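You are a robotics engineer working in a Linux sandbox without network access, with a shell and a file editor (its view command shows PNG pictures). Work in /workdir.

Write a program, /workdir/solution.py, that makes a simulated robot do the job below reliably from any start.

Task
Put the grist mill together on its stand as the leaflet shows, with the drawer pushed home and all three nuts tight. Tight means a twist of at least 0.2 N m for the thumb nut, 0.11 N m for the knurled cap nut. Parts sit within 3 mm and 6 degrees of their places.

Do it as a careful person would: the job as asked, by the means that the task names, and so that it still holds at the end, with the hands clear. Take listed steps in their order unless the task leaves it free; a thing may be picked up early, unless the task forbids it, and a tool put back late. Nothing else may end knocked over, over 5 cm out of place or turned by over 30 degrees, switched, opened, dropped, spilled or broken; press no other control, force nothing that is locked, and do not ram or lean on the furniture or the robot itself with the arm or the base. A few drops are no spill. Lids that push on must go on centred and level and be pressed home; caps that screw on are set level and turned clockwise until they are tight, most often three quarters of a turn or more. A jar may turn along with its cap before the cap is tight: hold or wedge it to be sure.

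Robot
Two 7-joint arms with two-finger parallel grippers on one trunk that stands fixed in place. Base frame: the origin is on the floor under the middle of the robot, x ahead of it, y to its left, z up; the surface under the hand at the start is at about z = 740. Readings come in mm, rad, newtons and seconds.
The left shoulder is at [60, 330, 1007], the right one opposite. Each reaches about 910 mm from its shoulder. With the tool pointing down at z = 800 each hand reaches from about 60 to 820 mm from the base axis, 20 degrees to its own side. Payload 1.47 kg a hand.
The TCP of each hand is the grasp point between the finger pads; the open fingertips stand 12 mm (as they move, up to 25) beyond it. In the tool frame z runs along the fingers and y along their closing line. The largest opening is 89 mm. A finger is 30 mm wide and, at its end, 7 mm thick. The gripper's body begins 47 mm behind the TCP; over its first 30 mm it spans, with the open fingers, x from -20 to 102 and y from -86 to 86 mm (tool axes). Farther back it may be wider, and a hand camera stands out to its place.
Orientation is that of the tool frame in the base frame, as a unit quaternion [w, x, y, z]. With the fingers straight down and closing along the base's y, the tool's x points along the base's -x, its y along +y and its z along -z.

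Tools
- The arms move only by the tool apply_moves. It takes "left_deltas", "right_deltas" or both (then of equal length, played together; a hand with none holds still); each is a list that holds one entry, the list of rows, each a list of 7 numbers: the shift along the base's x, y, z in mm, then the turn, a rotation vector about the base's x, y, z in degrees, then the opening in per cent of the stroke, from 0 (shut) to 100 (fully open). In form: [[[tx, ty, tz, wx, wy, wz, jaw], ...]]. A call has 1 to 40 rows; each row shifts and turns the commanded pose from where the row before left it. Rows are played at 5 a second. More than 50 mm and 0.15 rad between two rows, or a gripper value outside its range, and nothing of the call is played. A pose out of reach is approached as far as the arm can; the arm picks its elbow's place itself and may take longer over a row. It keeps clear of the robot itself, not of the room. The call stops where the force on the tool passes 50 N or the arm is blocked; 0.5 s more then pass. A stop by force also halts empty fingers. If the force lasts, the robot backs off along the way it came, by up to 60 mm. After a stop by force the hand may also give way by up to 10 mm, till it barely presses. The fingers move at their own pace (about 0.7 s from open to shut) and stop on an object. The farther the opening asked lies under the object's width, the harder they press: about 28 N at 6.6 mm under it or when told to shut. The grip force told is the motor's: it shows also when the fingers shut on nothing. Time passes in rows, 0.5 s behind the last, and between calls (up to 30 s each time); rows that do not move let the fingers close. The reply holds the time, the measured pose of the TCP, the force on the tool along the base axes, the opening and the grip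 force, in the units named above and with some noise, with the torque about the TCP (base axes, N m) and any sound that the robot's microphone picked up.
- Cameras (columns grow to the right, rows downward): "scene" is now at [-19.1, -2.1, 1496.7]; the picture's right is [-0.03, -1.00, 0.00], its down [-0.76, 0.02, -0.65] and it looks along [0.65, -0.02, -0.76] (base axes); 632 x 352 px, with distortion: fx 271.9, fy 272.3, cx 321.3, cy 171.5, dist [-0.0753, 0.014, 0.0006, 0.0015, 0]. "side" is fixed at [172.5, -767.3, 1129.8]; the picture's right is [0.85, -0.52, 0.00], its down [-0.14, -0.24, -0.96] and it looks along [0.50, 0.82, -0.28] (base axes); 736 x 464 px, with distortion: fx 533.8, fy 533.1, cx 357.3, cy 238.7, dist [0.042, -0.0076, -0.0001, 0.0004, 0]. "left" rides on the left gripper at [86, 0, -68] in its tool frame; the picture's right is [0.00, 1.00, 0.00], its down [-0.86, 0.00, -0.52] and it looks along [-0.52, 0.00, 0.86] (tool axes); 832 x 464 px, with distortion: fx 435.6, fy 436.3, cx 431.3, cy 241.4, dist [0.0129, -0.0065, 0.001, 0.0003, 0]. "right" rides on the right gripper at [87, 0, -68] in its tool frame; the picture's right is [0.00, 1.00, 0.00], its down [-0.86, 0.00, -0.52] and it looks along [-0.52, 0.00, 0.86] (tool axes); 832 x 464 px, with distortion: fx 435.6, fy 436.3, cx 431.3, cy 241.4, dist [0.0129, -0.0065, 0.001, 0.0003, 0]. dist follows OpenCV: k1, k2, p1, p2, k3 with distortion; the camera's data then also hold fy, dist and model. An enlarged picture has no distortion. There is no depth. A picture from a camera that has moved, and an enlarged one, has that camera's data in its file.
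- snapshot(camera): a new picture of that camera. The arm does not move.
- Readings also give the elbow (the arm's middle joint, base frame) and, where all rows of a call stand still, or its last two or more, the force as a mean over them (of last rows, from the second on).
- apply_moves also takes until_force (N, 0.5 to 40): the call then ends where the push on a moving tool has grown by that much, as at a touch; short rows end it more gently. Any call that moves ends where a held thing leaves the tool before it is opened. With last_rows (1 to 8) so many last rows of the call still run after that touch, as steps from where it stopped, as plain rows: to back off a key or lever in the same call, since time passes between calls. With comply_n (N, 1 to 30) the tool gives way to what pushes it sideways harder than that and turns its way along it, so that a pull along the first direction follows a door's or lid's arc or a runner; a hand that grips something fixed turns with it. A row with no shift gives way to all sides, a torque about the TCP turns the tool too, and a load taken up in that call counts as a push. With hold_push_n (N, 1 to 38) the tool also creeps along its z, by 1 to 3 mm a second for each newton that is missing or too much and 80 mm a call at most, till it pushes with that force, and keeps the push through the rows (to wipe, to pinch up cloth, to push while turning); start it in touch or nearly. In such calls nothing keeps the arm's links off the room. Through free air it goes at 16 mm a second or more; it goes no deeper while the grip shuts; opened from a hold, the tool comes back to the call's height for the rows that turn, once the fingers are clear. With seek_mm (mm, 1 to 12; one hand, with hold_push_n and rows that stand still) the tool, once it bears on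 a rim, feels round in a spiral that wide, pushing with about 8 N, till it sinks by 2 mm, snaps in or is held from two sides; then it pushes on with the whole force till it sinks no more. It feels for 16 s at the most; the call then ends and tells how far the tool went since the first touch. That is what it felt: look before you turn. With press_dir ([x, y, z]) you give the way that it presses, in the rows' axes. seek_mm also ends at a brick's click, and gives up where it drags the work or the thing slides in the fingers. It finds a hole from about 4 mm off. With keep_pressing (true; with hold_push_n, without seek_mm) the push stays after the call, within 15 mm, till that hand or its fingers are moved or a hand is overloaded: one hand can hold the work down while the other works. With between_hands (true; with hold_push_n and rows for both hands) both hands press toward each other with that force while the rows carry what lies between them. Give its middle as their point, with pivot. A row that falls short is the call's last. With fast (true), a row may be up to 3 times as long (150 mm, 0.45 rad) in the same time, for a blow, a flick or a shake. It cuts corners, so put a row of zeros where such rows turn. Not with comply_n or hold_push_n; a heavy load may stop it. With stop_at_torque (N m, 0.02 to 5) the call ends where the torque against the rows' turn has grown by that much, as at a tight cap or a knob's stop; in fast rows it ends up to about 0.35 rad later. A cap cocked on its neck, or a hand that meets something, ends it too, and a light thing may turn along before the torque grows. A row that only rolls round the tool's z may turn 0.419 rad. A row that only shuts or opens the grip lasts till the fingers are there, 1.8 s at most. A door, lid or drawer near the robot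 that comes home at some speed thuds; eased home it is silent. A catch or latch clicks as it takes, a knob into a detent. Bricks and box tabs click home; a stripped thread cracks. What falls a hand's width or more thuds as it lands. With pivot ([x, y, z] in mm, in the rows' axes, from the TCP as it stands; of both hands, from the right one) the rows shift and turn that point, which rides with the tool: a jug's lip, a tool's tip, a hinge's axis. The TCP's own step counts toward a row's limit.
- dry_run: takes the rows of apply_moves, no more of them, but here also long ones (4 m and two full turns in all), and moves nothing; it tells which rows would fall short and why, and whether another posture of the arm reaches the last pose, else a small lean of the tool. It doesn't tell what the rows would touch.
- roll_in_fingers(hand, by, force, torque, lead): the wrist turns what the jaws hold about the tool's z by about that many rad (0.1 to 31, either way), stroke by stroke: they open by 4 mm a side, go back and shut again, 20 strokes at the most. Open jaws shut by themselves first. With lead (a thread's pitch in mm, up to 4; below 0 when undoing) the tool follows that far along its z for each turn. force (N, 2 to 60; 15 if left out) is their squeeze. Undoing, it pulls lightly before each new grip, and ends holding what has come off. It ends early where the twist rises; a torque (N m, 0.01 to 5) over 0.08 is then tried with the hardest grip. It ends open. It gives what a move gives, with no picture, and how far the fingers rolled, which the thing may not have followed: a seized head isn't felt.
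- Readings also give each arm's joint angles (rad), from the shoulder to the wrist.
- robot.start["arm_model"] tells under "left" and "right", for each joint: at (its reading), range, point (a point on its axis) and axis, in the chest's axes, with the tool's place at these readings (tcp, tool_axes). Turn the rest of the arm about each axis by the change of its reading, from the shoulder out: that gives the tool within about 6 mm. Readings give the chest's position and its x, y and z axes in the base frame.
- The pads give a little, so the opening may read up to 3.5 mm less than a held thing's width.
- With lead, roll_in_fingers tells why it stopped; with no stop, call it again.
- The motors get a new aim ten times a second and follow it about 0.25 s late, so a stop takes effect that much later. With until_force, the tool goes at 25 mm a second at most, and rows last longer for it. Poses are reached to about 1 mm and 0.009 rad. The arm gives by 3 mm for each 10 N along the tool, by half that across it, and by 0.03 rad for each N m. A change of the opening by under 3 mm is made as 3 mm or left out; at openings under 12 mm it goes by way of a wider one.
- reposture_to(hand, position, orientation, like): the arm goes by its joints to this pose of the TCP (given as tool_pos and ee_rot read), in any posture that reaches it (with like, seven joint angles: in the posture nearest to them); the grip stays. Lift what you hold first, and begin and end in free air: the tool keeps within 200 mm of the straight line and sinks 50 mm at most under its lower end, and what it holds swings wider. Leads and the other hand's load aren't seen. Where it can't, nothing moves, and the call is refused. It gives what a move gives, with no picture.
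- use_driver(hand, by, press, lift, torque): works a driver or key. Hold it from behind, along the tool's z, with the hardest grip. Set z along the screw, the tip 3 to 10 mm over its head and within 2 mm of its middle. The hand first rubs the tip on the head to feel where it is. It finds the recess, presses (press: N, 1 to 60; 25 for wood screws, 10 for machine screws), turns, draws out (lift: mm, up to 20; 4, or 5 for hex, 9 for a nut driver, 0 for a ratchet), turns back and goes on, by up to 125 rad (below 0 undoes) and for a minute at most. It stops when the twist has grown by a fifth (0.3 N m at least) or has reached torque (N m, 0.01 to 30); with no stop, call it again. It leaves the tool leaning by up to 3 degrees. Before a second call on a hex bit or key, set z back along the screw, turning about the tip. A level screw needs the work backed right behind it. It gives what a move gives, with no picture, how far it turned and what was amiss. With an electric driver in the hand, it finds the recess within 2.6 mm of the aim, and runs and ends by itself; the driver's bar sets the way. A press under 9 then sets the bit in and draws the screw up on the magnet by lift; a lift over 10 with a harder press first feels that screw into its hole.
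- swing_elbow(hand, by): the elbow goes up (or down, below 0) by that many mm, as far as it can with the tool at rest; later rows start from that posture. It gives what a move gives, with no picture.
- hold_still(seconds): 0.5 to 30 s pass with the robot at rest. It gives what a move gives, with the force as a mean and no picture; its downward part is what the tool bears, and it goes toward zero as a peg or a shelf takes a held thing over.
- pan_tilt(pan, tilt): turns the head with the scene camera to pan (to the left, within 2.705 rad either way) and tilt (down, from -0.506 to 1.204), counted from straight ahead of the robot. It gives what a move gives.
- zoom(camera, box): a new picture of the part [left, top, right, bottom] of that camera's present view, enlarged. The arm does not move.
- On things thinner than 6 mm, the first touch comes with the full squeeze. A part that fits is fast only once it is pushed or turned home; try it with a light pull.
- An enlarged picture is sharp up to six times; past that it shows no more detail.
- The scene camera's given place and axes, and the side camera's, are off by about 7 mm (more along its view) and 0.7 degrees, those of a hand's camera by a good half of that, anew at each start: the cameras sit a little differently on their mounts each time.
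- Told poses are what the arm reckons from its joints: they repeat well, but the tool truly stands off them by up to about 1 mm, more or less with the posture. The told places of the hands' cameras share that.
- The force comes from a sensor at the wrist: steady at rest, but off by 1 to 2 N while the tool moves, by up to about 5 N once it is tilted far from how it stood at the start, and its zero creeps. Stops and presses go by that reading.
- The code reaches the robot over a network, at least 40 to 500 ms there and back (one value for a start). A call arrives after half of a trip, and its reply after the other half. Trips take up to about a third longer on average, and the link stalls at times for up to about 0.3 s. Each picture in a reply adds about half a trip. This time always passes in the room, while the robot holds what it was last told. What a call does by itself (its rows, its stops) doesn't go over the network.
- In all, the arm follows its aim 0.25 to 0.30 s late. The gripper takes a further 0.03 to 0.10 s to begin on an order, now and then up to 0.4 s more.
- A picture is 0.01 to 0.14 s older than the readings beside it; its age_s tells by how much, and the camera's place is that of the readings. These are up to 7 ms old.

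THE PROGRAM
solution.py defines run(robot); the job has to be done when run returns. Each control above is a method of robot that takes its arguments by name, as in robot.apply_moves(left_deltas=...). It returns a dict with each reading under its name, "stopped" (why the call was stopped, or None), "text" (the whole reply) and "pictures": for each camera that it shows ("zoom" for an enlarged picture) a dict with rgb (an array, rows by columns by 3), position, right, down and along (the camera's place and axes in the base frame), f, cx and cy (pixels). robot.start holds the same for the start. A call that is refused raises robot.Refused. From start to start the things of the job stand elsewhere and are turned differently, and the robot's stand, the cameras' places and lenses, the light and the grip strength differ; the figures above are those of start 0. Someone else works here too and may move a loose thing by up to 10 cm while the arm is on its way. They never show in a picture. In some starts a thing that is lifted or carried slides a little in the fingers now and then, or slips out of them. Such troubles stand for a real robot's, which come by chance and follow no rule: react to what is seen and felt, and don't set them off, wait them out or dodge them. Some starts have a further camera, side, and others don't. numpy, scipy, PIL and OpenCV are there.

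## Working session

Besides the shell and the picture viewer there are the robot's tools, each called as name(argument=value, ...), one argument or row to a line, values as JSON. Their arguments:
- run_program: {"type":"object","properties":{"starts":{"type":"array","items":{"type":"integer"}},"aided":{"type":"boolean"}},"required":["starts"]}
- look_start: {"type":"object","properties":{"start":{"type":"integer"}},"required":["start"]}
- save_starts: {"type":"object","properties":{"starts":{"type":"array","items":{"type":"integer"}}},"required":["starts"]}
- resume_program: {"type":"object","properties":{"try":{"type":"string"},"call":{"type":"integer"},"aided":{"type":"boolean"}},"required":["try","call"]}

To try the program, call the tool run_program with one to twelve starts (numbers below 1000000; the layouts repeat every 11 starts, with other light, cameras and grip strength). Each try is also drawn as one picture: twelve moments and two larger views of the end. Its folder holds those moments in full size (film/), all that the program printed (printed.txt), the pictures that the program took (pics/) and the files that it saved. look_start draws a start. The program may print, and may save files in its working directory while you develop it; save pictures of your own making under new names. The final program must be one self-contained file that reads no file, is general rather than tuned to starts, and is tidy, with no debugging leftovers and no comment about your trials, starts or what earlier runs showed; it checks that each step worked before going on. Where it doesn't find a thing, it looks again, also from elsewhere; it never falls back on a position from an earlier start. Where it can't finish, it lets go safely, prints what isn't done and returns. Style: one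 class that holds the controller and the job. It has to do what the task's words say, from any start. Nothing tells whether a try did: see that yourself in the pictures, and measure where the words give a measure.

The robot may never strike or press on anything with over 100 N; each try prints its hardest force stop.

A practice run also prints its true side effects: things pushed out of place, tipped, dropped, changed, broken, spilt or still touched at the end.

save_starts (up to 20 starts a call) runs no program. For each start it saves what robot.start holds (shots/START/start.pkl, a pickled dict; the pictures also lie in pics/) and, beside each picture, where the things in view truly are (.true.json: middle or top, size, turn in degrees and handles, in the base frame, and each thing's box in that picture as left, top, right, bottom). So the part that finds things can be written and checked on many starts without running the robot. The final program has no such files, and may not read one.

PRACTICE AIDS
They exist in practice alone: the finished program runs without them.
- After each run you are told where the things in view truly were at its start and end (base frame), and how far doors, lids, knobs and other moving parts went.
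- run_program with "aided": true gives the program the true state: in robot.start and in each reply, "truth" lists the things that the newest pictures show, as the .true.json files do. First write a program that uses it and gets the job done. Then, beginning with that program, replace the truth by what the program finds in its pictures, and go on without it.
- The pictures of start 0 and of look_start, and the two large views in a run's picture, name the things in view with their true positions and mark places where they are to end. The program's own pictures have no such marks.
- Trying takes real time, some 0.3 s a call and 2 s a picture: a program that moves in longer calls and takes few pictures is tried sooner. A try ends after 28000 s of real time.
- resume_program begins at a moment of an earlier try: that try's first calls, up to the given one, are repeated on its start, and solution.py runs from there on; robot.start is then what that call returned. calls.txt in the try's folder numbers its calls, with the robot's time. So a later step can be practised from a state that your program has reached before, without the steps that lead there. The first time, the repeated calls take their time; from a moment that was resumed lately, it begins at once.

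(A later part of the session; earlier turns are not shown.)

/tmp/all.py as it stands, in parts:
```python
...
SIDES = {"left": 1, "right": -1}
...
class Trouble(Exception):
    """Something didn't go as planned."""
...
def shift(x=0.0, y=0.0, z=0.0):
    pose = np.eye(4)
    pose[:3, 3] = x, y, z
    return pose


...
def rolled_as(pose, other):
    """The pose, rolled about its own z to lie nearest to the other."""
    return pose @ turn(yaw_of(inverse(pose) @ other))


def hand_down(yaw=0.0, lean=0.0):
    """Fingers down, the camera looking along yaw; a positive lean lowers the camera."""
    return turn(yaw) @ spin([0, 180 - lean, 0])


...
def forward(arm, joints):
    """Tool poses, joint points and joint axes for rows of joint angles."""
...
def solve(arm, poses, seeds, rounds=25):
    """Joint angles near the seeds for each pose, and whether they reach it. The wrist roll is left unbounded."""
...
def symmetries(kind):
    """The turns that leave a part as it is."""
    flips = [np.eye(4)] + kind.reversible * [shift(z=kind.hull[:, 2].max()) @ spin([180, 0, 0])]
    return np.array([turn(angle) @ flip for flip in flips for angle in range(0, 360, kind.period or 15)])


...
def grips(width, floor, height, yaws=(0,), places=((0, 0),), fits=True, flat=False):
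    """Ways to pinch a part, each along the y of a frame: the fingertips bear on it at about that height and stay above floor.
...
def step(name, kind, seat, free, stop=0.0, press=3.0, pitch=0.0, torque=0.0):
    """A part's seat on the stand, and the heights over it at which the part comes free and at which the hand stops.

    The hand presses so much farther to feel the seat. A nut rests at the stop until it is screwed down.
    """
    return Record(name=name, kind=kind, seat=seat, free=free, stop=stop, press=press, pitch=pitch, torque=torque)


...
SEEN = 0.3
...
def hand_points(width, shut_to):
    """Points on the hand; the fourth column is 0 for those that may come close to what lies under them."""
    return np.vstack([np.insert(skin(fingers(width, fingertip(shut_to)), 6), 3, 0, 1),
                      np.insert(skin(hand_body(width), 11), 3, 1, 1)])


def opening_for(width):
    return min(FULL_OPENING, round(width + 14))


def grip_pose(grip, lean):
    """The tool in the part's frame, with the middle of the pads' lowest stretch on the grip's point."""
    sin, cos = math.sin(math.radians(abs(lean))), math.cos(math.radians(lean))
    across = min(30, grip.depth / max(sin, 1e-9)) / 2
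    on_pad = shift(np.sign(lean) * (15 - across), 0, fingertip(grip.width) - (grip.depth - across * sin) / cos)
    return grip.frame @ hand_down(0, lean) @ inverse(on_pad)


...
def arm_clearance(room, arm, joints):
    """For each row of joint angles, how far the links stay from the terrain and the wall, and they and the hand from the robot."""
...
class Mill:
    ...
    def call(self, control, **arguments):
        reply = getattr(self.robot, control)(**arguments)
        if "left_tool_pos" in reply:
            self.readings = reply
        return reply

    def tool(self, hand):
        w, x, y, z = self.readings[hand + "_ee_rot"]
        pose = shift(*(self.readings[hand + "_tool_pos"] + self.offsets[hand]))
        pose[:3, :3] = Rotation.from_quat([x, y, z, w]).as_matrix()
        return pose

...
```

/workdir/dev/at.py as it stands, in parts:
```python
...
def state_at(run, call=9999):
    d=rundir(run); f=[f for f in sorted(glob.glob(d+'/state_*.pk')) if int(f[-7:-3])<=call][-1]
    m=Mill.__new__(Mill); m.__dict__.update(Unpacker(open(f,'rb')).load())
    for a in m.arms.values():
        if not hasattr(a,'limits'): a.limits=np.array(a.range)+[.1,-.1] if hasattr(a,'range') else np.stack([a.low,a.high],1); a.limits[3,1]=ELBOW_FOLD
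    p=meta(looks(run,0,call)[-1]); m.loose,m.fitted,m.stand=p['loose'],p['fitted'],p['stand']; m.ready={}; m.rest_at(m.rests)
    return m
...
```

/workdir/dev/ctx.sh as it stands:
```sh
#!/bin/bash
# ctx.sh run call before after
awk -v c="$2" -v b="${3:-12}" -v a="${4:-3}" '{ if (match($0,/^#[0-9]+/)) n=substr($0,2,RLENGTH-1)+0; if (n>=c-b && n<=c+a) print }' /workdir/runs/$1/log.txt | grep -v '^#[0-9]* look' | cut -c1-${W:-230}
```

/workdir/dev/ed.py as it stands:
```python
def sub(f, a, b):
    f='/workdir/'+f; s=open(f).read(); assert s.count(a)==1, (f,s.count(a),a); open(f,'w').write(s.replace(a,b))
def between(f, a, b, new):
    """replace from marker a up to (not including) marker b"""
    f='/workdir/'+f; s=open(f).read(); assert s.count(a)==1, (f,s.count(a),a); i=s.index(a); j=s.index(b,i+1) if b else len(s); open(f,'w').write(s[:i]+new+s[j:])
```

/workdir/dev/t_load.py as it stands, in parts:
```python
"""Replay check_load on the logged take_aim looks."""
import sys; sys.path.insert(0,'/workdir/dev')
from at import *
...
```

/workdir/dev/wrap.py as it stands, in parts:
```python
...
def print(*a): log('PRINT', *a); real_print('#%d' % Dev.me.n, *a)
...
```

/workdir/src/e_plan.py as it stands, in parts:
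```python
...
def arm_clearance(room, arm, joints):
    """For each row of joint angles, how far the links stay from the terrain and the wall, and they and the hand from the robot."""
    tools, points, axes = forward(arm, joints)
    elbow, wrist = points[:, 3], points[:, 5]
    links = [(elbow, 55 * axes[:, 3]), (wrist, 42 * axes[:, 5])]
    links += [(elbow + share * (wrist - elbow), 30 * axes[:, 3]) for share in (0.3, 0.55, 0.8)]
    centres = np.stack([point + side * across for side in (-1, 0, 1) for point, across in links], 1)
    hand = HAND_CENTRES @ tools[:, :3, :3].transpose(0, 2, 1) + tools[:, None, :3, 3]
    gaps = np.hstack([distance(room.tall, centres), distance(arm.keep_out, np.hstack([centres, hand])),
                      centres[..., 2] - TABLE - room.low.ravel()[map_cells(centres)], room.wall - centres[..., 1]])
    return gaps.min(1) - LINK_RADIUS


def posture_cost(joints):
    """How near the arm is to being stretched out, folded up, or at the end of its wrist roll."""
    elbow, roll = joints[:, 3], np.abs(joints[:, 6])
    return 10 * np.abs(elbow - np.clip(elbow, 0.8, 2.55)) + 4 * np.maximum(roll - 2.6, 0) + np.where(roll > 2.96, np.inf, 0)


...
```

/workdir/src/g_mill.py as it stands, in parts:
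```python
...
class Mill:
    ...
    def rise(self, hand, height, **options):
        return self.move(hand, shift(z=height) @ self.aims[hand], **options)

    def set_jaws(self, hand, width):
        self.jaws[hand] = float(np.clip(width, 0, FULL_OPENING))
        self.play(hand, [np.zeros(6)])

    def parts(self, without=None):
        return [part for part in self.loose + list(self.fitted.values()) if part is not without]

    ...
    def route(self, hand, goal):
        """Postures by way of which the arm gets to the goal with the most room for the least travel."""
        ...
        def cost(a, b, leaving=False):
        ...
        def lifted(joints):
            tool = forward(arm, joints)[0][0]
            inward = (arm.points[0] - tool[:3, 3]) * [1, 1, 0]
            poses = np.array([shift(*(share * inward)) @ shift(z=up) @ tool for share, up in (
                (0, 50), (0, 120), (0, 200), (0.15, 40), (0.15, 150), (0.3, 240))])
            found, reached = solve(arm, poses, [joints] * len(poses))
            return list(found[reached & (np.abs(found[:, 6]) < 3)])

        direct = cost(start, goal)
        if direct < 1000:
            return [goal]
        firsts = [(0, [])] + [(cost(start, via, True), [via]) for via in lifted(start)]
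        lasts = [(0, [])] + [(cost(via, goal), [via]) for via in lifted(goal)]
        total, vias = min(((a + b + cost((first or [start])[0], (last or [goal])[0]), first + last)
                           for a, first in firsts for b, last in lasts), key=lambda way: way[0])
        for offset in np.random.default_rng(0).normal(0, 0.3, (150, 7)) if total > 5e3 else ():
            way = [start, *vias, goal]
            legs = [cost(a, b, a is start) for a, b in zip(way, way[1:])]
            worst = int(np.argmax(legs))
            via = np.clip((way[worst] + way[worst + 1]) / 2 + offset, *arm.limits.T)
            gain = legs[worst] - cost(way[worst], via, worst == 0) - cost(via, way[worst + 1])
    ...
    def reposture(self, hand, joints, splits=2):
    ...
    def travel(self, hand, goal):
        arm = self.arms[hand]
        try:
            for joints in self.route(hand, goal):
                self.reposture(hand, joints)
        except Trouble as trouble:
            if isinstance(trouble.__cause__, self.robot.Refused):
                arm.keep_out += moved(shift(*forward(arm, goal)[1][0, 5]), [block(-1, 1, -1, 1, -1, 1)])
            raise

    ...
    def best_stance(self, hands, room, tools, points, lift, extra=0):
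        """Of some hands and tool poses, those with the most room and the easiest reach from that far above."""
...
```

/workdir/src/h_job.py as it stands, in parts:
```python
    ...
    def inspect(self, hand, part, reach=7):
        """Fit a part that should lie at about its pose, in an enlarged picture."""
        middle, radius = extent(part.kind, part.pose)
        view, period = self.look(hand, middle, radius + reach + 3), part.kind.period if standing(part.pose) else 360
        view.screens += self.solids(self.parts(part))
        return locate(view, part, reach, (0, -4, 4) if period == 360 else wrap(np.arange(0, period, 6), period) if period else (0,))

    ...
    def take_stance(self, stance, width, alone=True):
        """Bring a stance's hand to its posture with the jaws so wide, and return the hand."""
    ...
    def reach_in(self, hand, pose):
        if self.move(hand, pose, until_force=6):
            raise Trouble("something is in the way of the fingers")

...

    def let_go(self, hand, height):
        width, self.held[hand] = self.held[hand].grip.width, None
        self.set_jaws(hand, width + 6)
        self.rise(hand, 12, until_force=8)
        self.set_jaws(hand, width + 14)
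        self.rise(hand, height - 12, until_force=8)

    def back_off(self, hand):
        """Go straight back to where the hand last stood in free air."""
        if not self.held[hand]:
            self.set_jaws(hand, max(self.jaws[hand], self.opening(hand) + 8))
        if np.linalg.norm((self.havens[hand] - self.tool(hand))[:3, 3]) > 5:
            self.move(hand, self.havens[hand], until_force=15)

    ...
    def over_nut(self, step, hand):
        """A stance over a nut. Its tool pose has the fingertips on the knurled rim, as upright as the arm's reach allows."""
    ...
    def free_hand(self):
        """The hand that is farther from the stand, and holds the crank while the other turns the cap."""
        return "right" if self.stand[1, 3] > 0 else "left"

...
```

```bash
cd /workdir; grep -n -i "stop\|force\|leant" runs/024_start61/log.txt | grep -v "until_f\|stop_at" | cut -c1-260 | head -20; for r in 52 54 56 60; do echo "--- $r"; cat runs/024_start$r/printed.txt | cut -c1-160 | head -24; done
```

```text
305:#284 t570 repos r  -> [618.5 -26.2 916. ] w62.4 F[-5.9, -5.1, 7.3] j7 0.97 [ 1.05  0.76 -0.51  1.3  -0.32  1.25]stopped (right hand): the force on the tool passed its limit at 98 N (the readings are from after the stop); the commanded pose is now the measu
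306:PRINT fit the ring burr: stopped (right hand): the force on the tool passed its limit at 98 N (the readings are from after the stop); the commanded pose is now the measured one
504:#462 t1002 roll_ l by=14,force=15,torque=0.33,lead=1.25 -> [627.6  35.7 929.1] w40.0 F[0.2, 0.1, -0.1] j7 0.09 
507:#464 t1055 roll_ l by=14,force=15,torque=0.33,lead=1.25 -> [627.6  34.9 928.2] w40.8 F[0.0, -0.1, 0.0] j7 -1.23 
510:#466 t1106 roll_ l by=14,force=15,torque=0.33,lead=1.25 -> [627.9  35.2 928.5] w40.0 F[0.2, 0.0, 0.1] j7 -1.48 the twist at the wrist rose to the torque asked for
547:#497 t1227 roll_ r by=14,force=15,torque=0.33,lead=1.25 -> [627.9 -96.6 927.7] w39.6 F[0.7, -0.5, 0.1] j7 0.82 
550:#499 t1280 roll_ r by=14,force=15,torque=0.33,lead=1.25 -> [627.5 -96.6 927.9] w40.8 F[0.6, -0.4, 0.1] j7 2.15 
553:#501 t1336 roll_ r by=14,force=15,torque=0.33,lead=1.25 -> [627.7 -96.4 927.7] w40.4 F[0.3, -0.7, 0.5] j7 2.29 the twist at the wrist rose to the torque asked for
652:#585 t1561 roll_ r by=14,force=15,torque=0.2,lead=1.0 -> [627.2 -30.1 955.8] w32.8 F[0.5, -0.9, -0.3] j7 0.39 
655:#587 t1612 roll_ r by=14,force=15,torque=0.2,lead=1.0 -> [627.3 -30.5 955.1] w32.8 F[0.9, -1.1, 0.2] j7 1.76 
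658:#589 t1673 roll_ r by=14,force=15,torque=0.2,lead=1.0 -> [626.1 -31.2 956.1] w33.2 F[0.6, -1.2, -0.3] j7 3.06 
661:#591 t1692 roll_ r by=14,force=15,torque=0.2,lead=1.0 -> [626.1 -31.  956.2] w21.2 F[1.0, -0.6, -0.2] j7 3.06 the arm has no room for the strokes
664:#593 t1709 roll_ r by=14,force=15,torque=0.2,lead=1.0 -> [626.1 -30.9 956.4] w21.2 F[0.6, -0.9, -0.1] j7 3.06 the arm has no room for the strokes
667:#595 t1726 roll_ r by=14,force=15,torque=0.2,lead=1.0 -> [626.1 -30.9 956.5] w21.2 F[0.4, -0.9, -0.1] j7 3.06 the arm has no room for the strokes
670:#597 t1744 roll_ r by=14,force=15,torque=0.2,lead=1.0 -> [626.1 -30.9 956.6] w21.2 F[0.5, -1.1, -0.2] j7 3.06 the arm has no room for the strokes
734:#669 t1945 roll_ r by=14,force=15,torque=0.2,lead=1.0 -> [627.  -31.2 957.2] w32.8 F[0.7, -1.1, -0.4] j7 0.32 the twist at the wrist rose to the torque asked for
--- 52
#664 The mill is put together.
calls 664 cpu 139
--- 54
#564 fit the cap nut: stopped (left hand): the arm was blocked; the commanded pose is now the measured one
#606 fit the cap nut: stopped (left hand): the arm was blocked; the commanded pose is now the measured one
#650 fit the cap nut: stopped (left hand): the arm was blocked; the commanded pose is now the measured one
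#694 fit the cap nut: stopped (left hand): the arm was blocked; the commanded pose is now the measured one
#737 fit the cap nut: stopped (left hand): the arm was blocked; the commanded pose is now the measured one
#781 fit the cap nut: stopped (left hand): the arm was blocked; the commanded pose is now the measured one
#781 fit the cap nut: giving up
#785 Not done: fit the cap nut, turn the crank to its place.
calls 785 cpu 157
--- 56
#189 fit the lower bush: the part slipped out of the fingers
#247 fit the lower bush: the part slipped out of the fingers
#574 fit the right sleeve: the part slipped out of the fingers
#733 fit the upper bush: there is no way to carry the part
#769 fit the upper bush: there is no way to carry the part
#805 fit the upper bush: there is no way to carry the part
#841 fit the upper bush: there is no way to carry the part
#877 fit the upper bush: there is no way to carry the part
#913 fit the upper bush: there is no way to carry the part
#913 fit the upper bush: giving up
#916 Not done: fit the upper bush, fit the crank, fit the cap nut, turn the crank to its place.
calls 916 cpu 320
--- 60
#554 fit the cap nut: the part isn't seen in its seat
#622 fit the cap nut: the part is caught
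#693 fit the cap nut: there is no way to carry the part
#764 fit the cap nut: there is no way to carry the part
#835 fit the cap nut: there is no way to carry the part
#917 fit the cap nut: the part isn't found
#917 fit the cap nut: giving up
#920 Not done: fit the cap nut, turn the crank to its place.
calls 920 cpu 380
```

```bash
cd /workdir; cat > /tmp/e1.py <<'EOF'
import sys; sys.path.insert(0,'/workdir/dev')
from ed import *
sub('src/e_plan.py','''def posture_cost(joints):''','''def short_legs(arm, start, goal):
    """Postures on the joints' even way to a goal, so close together that the tool stays near the straight line between them."""
    path = forward(arm, np.linspace(start, goal, 11))[0][:, :3, 3]
    strayed, dipped = np.linalg.norm(path - np.linspace(path[0], path[-1], 11), axis=1).max(), path[[0, -1], 2].min() - path[:, 2].min()
    if strayed < 120 and dipped < 25:
        return [goal]
    return short_legs(arm, start, (start + goal) / 2) + short_legs(arm, (start + goal) / 2, goal)


def posture_cost(joints):''')
sub('src/g_mill.py','''            for joints in self.route(hand, goal):
                self.reposture(hand, joints)
''','''            for via in self.route(hand, goal):
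                for joints in short_legs(arm, self.joints(hand), via):
                    self.reposture(hand, joints)
''')
sub('src/h_job.py','''        self.set_jaws(hand, width + 6)
        self.rise(hand, 12, until_force=8)
        self.set_jaws(hand, width + 14)
        self.rise(hand, height - 12, until_force=8)
''','''        for more, up in ((3.5, 3), (7, 9), (14, height - 12)):
            self.set_jaws(hand, width + more)
            self.rise(hand, up, until_force=8)
''')
sub('src/h_job.py','''    def let_go(self, hand, height):
''','''    def let_go(self, hand, height):
        """Open the jaws and rise, in stages, since there may be little room round the part."""
''')
sub('src/e_plan.py','(elbow, 55 * axes[:, 3])','(elbow, 72 * axes[:, 3])')
EOF
python3 /tmp/e1.py; W=200 dev/ctx.sh 024_start54 564 14 3; grep -B1 -A3 REFUSED runs/024_start62/log.txt | cut -c1-200 | head -40
```

```text
    fit cap 0.79 d [-0.1  0.1  0. ] r[-0.  -0.1 -0.1]
    fit cap 0.79 d [-0.1  0.   0.1] r[-0.1 -0.2 -0.1]
    fit stand 0.81 d [-0.2  0.   0. ] r[-0.  0. -0.]
#551 t1510 apply r[-0.1  0.2 -7.   0.2  0.2  0.1]  -> [627.6 -79.6 975.2] w21.6 F[-0.5, -0.5, 0.0] j7 2.10 
#552 t1512 apply r[  0.    0.  -14.9   0.    0.    0. ] until_f=7 -> [627.9 -79.6 963.7] w20.8 F[-0.6, -0.6, 5.4] j7 2.11 
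#553 t1513 apply r[0. 0. 0. 0. 0. 0.]  -> [627.9 -79.6 963.7] w28.4 F[-0.1, -0.4, 0.7] j7 2.11 
#554 t1515 apply r[ 0.  0. 12.  0.  0.  0.] until_f=8 -> [627.7 -79.7 971.5] w28.4 F[0.0, -0.5, 0.5] j7 2.10 
#555 t1516 apply r[0. 0. 0. 0. 0. 0.]  -> [627.7 -79.6 971.5] w36.4 F[-0.1, -0.4, 0.7] j7 2.10 
#556 t1517 apply r[ 0.  0. 18.  0.  0.  0.] until_f=8 -> [627.6 -79.8 989.7] w36.4 F[-0.1, -0.6, 0.6] j7 2.09 
    fit cap 0.72 d [ 0.2 -0.   0. ] r[-0. -0. -0.]
#559 t1522 repos r  -> [ 589.1  -80.5 1042.2] w36.4 F[0.0, 0.0, 0.7] j7 0.75 [ 0.47  0.03  0.04  1.97 -0.4   0.7 ]
    fit crank 0.53 d [ 0.9 -0.6 -0. ] r[-1.4 -4.3 -0.4]
#562 t1526 repos r  -> [ 300.3 -359.8 1099.6] w36.4 F[-0.1, -0.2, 0.8] j7 -0.18 [-0.17 -1.12 -0.01  2.55  0.05  1.37]
#563 t1528 apply l[0. 0. 0. 0. 0. 0.]  -> [ 300.1  359.9 1099.8] w60.0 F[-0.6, -0.1, 0.5] j7 -0.18 
#564 t1530 repos l  -> [ 388.3  313.6 1082.4] w60.0 F[-0.1, -0.1, 0.3] j7 -0.13 [ 0.09 -0.87 -0.14  2.55  0.14  1.04]stopped (left hand): the arm was blocked; the commanded pose is now the measured on
     TEXT ['the left forearm leant on something, up to 33 N']
PRINT fit the cap nut: stopped (left hand): the arm was blocked; the commanded pose is now the measured one
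#565 t1532 apply l[0. 0. 0. 0. 0. 0.]  -> [ 388.3  313.6 1082.3] w68.0 F[-0.1, -0.1, 0.5] j7 -0.13 
#566 t1533 apply l[ 0.  0. 20.  0.  0.  0.] until_f=15 -> [ 387.8  313.7 1102.2] w68.0 F[-0.1, 0.0, 0.5] j7 -0.12 
#567 t1534 apply r[0. 0. 0. 0. 0. 0.]  -> [ 300.2 -359.9 1100.8] w44.4 F[-0.1, -0.2, 0.6] j7 -0.18 
#525 t1004 repos l  -> [362.6 221.3 952.2] w67.6 F[1.4, -0.3, -3.2] j7 -2.75 [-0.53  0.51  0.95  1.78 -0.11  1.99]
REFUSED reposture_to it found no way there; nothing moved
REFUSED reposture_to it found no way there; nothing moved
#526 t1006 repos l  -> [433.  233.8 892.6] w67.6 F[0.9, -0.2, -3.4] j7 -1.62 [-0.16  0.37  0.65  1.89 -0.42  1.63]
#527 t1009 repos l  -> [518.7 208.8 911.9] w67.6 F[0.3, -0.2, -3.3] j7 -0.50 [ 0.23  0.23  0.33  2.   -0.73  1.28]
#528 t1012 repos l  -> [ 539.8   24.3 1022.8] w67.6 F[0.1, 0.2, -2.7] j7 1.75 [ 0.84 -0.05 -0.16  2.21 -1.36  0.56]
--
== fetched ring left lean -55 cost 5.8 width 56.9
REFUSED reposture_to it found no way there; nothing moved
#551 t1062 repos l  -> [466.3 107.8 873.1] w56.8 F[0.9, 0.1, -1.1] j7 -0.45 [0.33 0.01 0.11 2.39 0.39 0.59]
#552 t1066 repos l  -> [ 536.2   23.2 1027.1] w56.8 F[0.3, 0.5, -1.1] j7 1.73 [ 0.76 -0.06 -0.07  2.21 -1.33  0.57]
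#553 t1067 repos l  -> [621.3 -29.3 986.6] w56.8 F[0.3, 0.4, -1.0] j7 1.74 [ 0.86  0.31 -0.23  1.88 -1.31  0.48]
--
== fetched nut right lean -30 cost 2.6 width 26.6
REFUSED reposture_to it found no way there; nothing moved
#781 t1493 repos r  -> [720.7  18.2 929.3] w25.6 F[-0.2, 1.3, -0.9] j7 0.21 [ 0.49  1.01  0.02  0.67 -0.06  1.27]
#782 t1496 repos r  -> [ 626.1   38.3 1078.4] w25.6 F[-0.4, 1.2, -0.7] j7 1.43 [ 0.81  0.92 -0.14  0.46 -0.41  1.72]
#783 t1498 repos r  -> [626.   38.4 957.6] w25.6 F[-0.3, 1.3, -0.5] j7 1.64 [ 0.82  0.73 -0.13  1.12 -0.46  1.29]
--
    fit bush 0.81 d [0.1 0.1 0.3] r[-1.5  1.5  0. ]
REFUSED reposture_to it found no way there; nothing moved
#910 t2032 repos l  -> [373.  -13.6 820.9] w0.0 F[0.7, 0.0, -0.1] j7 -0.87 [0.38 0.47 0.13 2.   0.79 1.21]stopped (left hand): the held thing left the tool; the commanded pose is now the measured one
PRINT fit the upper bush: the part slipped out of the fingers
#911 t2033 apply l[0. 0. 0. 0. 0. 0.]  -> [373.3 -13.6 821. ] w8.0 F[0.6, -0.1, 0.1] j7 -0.87 
--
#966 t2135 repos r  -> [291.5 -32.5 878.6] w22.0 F[0.0, 0.8, 0.1] j7 2.63 [ 1.03  0.28  0.38  2.2  -0.88  1.54]
REFUSED reposture_to it found no way there; nothing moved
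#967 t2139 repos r  -> [301.  -47.5 826.2] w22.0 F[0.0, 0.7, 0.1] j7 0.66 [ 0.93  0.17  0.21  2.31 -0.58  1.12]
#968 t2142 repos r  -> [353.1 -33.7 828.6] w22.0 F[-0.2, 0.6, 0.1] j7 -1.32 [ 0.72  0.06  0.13  2.41 -0.28  0.69]
#969 t2146 apply r[  0.   0. -63.  -0.   0.  -0.] until_f=5 -> [353.2 -33.2 768.8] w22.0 F[-0.1, 1.0, 0.7] j7 -1.22 stopped in row 4 (right hand): TOUCH
```

```bash
cd /workdir; cat > /tmp/e2.py <<'EOF'
import sys; sys.path.insert(0,'/workdir/dev')
from ed import *
sub('src/g_mill.py','''        firsts = [(0, [])] + [(cost(start, via, True), [via]) for via in lifted(start)]
''','''        staggered = [start + (goal - start) * np.r_[swing, [rest] * 6] for swing, rest in ((0, 0.5), (0.15, 0.7), (1, 0.5), (0.85, 0.3))]
        firsts = [(0, [])] + [(cost(start, via, True), [via]) for via in lifted(start) + staggered]
''')
EOF
python3 /tmp/e2.py; cat > /tmp/t8.py <<'EOF'
import sys; sys.path.insert(0,'/workdir/dev')
from at import *
m=state_at('024_start54',562)
q={h:m.rests[h] for h in SIDES}
m.joints=lambda h:q[h]; m.opening=lambda h:60.; m.held={h:None for h in SIDES}
hand='left'; crank=m.fitted['crank']
tools = np.array([crank.pose @ shift(70, 0, 27) @ hand_down(yaw, lean) @ shift(z=-86) for lean in (-85, -80) for yaw in (0, 15, -15, 30, -30)])
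room=m.room(m.parts(crank))
st=m.best_stance([hand], room, tools, hand_points(60, 26), 0)
print(st.cost, st.joints, m.rests['left'])
way=[q[hand]]+m.route(hand,st.joints)
for a,b in zip(way,way[1:]):
    print(b, len(short_legs(m.arms[hand],a,b)), arm_clearance(room,m.arms[hand],np.linspace(a,b,10)).round(0))
print(arm_clearance(room,m.arms[hand],np.array([[0.09,-0.87,-0.14,2.55,0.14,1.04,-.13]])))
EOF
export OMP_NUM_THREADS=1 OPENBLAS_NUM_THREADS=1; python3 /tmp/t8.py; (timeout 550 python3 dev/dry.py 4 0 2 > /tmp/d1.txt 2>&1 & timeout 550 python3 dev/dry.py 10 6 1 > /tmp/d2.txt 2>&1; wait); cat /tmp/d1.txt /tmp/d2.txt | cut -c1-900
```

```text
0.0 [ 0.02  0.75  0.82  2.51  0.14 -1.48 -0.53] [-0.18 -1.12 -0.    2.55  0.06  1.37 -0.18]
[ 0.02  0.75  0.82  2.51  0.14 -1.48 -0.53] 2 [37. 57. 53. 48. 47. 49. 55. 64. 76. 89.]
[-1.61]
4 38s cal6, cal7, drawer@l 20 c6(aside), worm@r 0 c2(aside), ring@l 0 c2(aside), nut@r -10 c4(aside), drawer@l 0 c4, sieve@r 0 c0, bush@l 0 c0, spindle@r 0 c0, cone@r -48 c4, worm@l -48 c4, housing@l -55 c8, ring@l -55 c5, hopper@l -37 c5, sleeve@r 0 c0, sleeve@r 0 c0, bar@r 0 c0, nut@l 0 c0, [r c-1.2 tilt 0.0], nut@r -30 c2, [r c-1.5 tilt 0.0], bush@r -20 c2, crank@l 0 c1, cap@r 0 c0, [r c-0.9 tilt 0.0], [r c-0.9 tilt 0.0]
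0 41s cal7, cal7, worm@l 0 c1(aside), housing@l -20 c6(aside), nut@l 10 c3(aside), crank@r 0 c2(aside), drawer@l 0 c2, sieve@l 0 c6, bush@r 0 c0, spindle@r 0 c0, cone@l -48 c4, worm@l -48 c4, housing@r -55 c6, ring@r -55 c5, hopper@l -37 c5, sleeve@r -10 c2, sleeve@r 0 c0, bar@r 0 c0, nut@r 0 c0, [l c-1.3 tilt 0.0], nut@r -30 c2, [r c-1.4 tilt 0.0], bush@r -10 c1, crank@r 0 c0, cap@r 0 c0, [r c-0.8 tilt 0.0], [r c-0.8 tilt 0.0]
2 23s cal7, cal7, cone@r 0 c2(aside), crank@r -20 c8(aside), drawer@l -10 c6, sieve@l 0 c1, bush@r 0 c1, spindle@r 0 c0, cone@r -48 c4, worm@r -48 c5, housing@r -55 c6, ring@l -55 c5, hopper@l -37 c5, sleeve@r -10 c2, sleeve@r 0 c0, bar@r 0 c0, nut@r 0 c0, [l c-1.3 tilt 0.0], nut@r 0 c0, [r c-1.4 tilt 0.0], bush@r -20 c2, crank@l 0 c1, cap@r 0 c0, [r c-0.8 tilt 0.0], [r c-0.8 tilt 0.0]
10 29s cal6, cal7, housing@r -20 c9(aside), nut@l 0 c1(aside), drawer@l 0 c3, sieve@l 0 c0, bush@r 0 c0, spindle@r 0 c0, cone@l -48 c4, worm@l -48 c4, housing@l -55 c6, ring@l -55 c5, hopper@l -37 c5, sleeve@r 0 c0, sleeve@r 0 c0, bar@r 0 c0, nut@r 0 c0, [r c-1.2 tilt 0.0], nut@r 0 c0, [r c-1.5 tilt 0.0], bush@r -30 c3, crank@r 0 c1, cap@r -20 c2, [r c-0.9 tilt 0.0], [r c-0.9 tilt 0.0]
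6 21s cal7, cal7, sieve@r -20 c10(aside), nut@l 0 c1(aside), drawer@l 0 c2, sieve@r 0 c0, bush@l 0 c0, spindle@r -10 c1, cone@r -48 c4, worm@r -48 c4, housing@l -55 c8, ring@l -55 c6, hopper@l -37 c5, sleeve@r -10 c2, sleeve@r -10 c2, bar@r 0 c0, nut@r 0 c0, [l c-1.3 tilt 0.0], nut@r 0 c0, [r c-1.4 tilt 0.0], bush@r 0 c0, crank@r 0 c0, cap@r -10 c2, [r c-0.8 tilt 0.0], [r c-0.8 tilt 0.0]
1 22s cal7, cal7, sieve@l 0 c2(aside), nut@r -10 c5(aside), drawer@l 0 c2, sieve@l 0 c0, bush@r 10 c4, spindle@r 0 c0, cone@r -48 c4, worm@l -48 c4, housing@l -55 c6, ring@l -55 c5, hopper@l -37 c5, sleeve@r -10 c2, sleeve@r 0 c0, bar@r 0 c0, nut@l 0 c0, [l c-1.3 tilt 0.0], nut@r 0 c0, [r c-1.4 tilt 0.0], bush@r -42 c4, crank@r -10 c1, cap@r 0 c0, [r c-0.8 tilt 0.0], [r c-0.8 tilt 0.0]
```

```bash
cd /workdir; cat > /tmp/e3.py <<'EOF'
import sys; sys.path.insert(0,'/workdir/dev')
from ed import *
between('src/h_job.py','    def over_nut(self, step, hand):','    def free_hand(self):','''    def over_nut(self, step, hand, angle):
        """A stance over a nut that leaves the wrist room to turn it by an angle.

        Its tool pose has the fingertips on the knurled rim, as upright as the arm's reach allows.
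        """
        arm, grip, room = self.arms[hand], step.kind.grips[0], self.room(self.parts(self.fitted[step.name]))
        seats = self.stand @ step.seat @ symmetries(step.kind) @ shift(z=3.5)
        stance = self.best_stance([hand], room, seats @ grip_pose(grip, -8), hand_points(opening_for(grip.width), grip.width), 40)
        if np.isfinite(stance.cost):
            leans = np.arange(0, 3, 0.4)
            tools = np.array([seats[stance.index] @ grip_pose(grip, -lean) for lean in leans])
            joints, reached = solve(arm, tools, [stance.joints] * len(tools))
            costs = np.where(reached, 1.5 * leans + 20 * np.maximum(0.7 - joints[:, 3], 0) - joints[:, 3], np.inf)
            stance.cost += costs.min()
            stance.joints[6] = math.radians(angle / 2) * (arm.axes[6] @ arm.tool[:3, 2])
            stance.hover = forward(arm, stance.joints)[0][0]
            stance.tool = rolled_as(tools[costs.argmin()], stance.hover)
        return stance

    def screw_down(self, step, hands, alone=True):
        nut, width = self.fitted[step.name], opening_for(step.kind.grips[0].width)
        stance = min((self.over_nut(step, hand, -STROKE) for hand in hands), key=lambda stance: stance.cost)
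        hand = self.take_stance(stance, width, alone)
        for _ in range(7):
            self.reach_in(hand, stance.tool)
            stopped = self.call("roll_in_fingers", hand=hand, by=14, force=15, torque=step.torque, lead=step.pitch)["stopped"]
            self.aims[hand] = self.tool(hand)
            self.set_jaws(hand, width)
            if stopped and "rose to the torque" in stopped:
                break
        else:
            raise Trouble("the nut doesn't get tight")
        self.back_off(hand)
        nut.pose = self.stand @ step.seat
        seen = self.inspect(hand, nut, 6)
        if seen.score < SEEN or np.linalg.norm((seen.pose - nut.pose)[:3, 3]) > 3.5:
            raise Trouble("the nut isn't down on its seat")

''')
EOF
grep -n "roll_" runs/024_start50/log.txt | cut -c1-200; grep -A1 "roll_" runs/024_start50/log.txt | grep TEXT | cut -c1-300 | head -4; export OMP_NUM_THREADS=1 OPENBLAS_NUM_THREADS=1; W=220 dev/ctx.sh 024_start60 548 12 6
```

```text
616:#572 t1159 roll_ l by=14,force=15,torque=0.33,lead=1.25 -> [628.4  35.8 928.4] w39.9 F[0.2, 0.1, -0.1] j7 0.10 
619:#574 t1212 roll_ l by=14,force=15,torque=0.33,lead=1.25 -> [628.   36.1 927.5] w40.9 F[-0.1, -0.1, -0.2] j7 -1.24 
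622:#576 t1262 roll_ l by=14,force=15,torque=0.33,lead=1.25 -> [628.3  36.9 928.6] w41.3 F[0.2, -0.2, -0.1] j7 -1.38 the twist at the wrist rose to the torque asked for
659:#607 t1375 roll_ r by=14,force=15,torque=0.33,lead=1.25 -> [627.4 -95.6 926. ] w40.2 F[0.2, -1.1, -0.4] j7 0.81 
662:#609 t1428 roll_ r by=14,force=15,torque=0.33,lead=1.25 -> [627.5 -95.8 927.7] w40.2 F[0.3, -1.3, -0.4] j7 2.16 
665:#611 t1486 roll_ r by=14,force=15,torque=0.33,lead=1.25 -> [627.7 -95.5 927.7] w39.9 F[0.2, -1.4, -0.5] j7 2.26 the twist at the wrist rose to the torque asked for
764:#695 t1687 roll_ r by=14,force=15,torque=0.2,lead=1.0 -> [627.1 -29.  955. ] w31.8 F[0.7, -1.6, -0.3] j7 0.40 
767:#697 t1738 roll_ r by=14,force=15,torque=0.2,lead=1.0 -> [628.1 -30.6 955.5] w32.5 F[0.9, -1.3, -0.4] j7 1.76 
770:#699 t1799 roll_ r by=14,force=15,torque=0.2,lead=1.0 -> [626.1 -31.  955. ] w31.8 F[1.0, -1.7, -0.5] j7 3.07 
773:#701 t1836 roll_ r by=14,force=15,torque=0.2,lead=1.0 -> [625.6 -30.6 954.5] w32.5 F[0.7, -1.6, -0.7] j7 -0.27 the twist at the wrist rose to the torque asked for
     TEXT ['fingers rolled: 13.998', 'strokes: 6']
     TEXT ['fingers rolled: 13.998', 'strokes: 6']
     TEXT ['fingers rolled: 10.455', 'strokes: 6']
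     TEXT ['fingers rolled: 13.998', 'strokes: 6']
    fit cap 0.78 d [0.4 0.1 0. ] r[-0.  0. -0.]
#537 t1263 apply r[ -0.3   0.8 -10.    0.    0.   -0. ]  -> [ 649.9 -423.2  820.8] w36.0 F[-0.1, -0.3, 0.6] j7 1.89 
#538 t1265 apply r[  0.   0. -50.   0.   0.   0.] until_f=6 -> [ 650.  -423.4  770.2] w36.0 F[0.3, -0.2, 0.5] j7 1.90 
#539 t1267 apply r[0. 0. 0. 0. 0. 0.]  -> [ 649.9 -423.3  770.1] w21.6 F[-0.1, -0.6, 0.3] j7 1.91 
    fit cap 0.83 d [ 0.1 -0.  -0. ] r[-0.  0.  0.]
#542 t1271 apply r[ 0.  0. 60.  0.  0.  0.] until_f=12 -> [ 650.2 -423.4  830.3] w21.6 F[0.0, -0.4, 0.1] j7 1.89 
== fetched cap right lean -10 cost 0.8 width 22.0
#543 t1274 repos r  -> [ 674.    20.1 1030.7] w21.6 F[-0.1, -0.6, 0.1] j7 0.55 [ 0.55  0.94  0.02  0.48 -0.1   1.57]
#544 t1276 repos r  -> [673.9  19.8 981. ] w21.6 F[0.2, -0.3, 0.2] j7 0.57 [ 0.54  0.8   0.02  0.89 -0.11  1.31]
    fit cap 0.74 d [-0.1  0.   0. ] r[-0.1 -0.1  0. ]
    fit cap 0.84 d [-1.3  0.1 -2.2] r[-0.  -0.7  0. ]
    fit stand 0.82 d [-0.1 -0.  -0. ] r[-0.   0.   0.1]
#547 t1279 apply r[ 1.7 -0.1 -5.3  0.1  0.4  0. ]  -> [676.2  18.9 975.2] w21.6 F[0.4, -0.4, 0.6] j7 0.57 
#548 t1280 apply r[  0.    0.  -14.6   0.    0.    0. ] until_f=7 -> [676.4  19.6 964.2] w21.6 F[-0.1, -0.8, 4.9] j7 0.57 
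#549 t1282 apply r[0. 0. 0. 0. 0. 0.]  -> [676.3  19.5 964.2] w28.0 F[0.3, -0.6, 0.4] j7 0.57 
#550 t1283 apply r[ 0.  0. 12.  0.  0.  0.] until_f=8 -> [675.6  19.1 972.2] w28.0 F[0.1, -0.4, 0.1] j7 0.57 
#551 t1284 apply r[0. 0. 0. 0. 0. 0.]  -> [675.4  19.8 972.9] w36.0 F[0.0, -0.6, 0.3] j7 0.57 
#552 t1286 apply r[ 0.  0. 18.  0.  0.  0.] until_f=8 -> [675.9  18.9 990.3] w36.0 F[0.1, -0.4, 0.3] j7 0.56 
    fit cap 0.27 d [-0.1 -0.4 -0. ] r[-0.  0. -0.]
PRINT fit the cap nut: the part isn't seen in its seat
```

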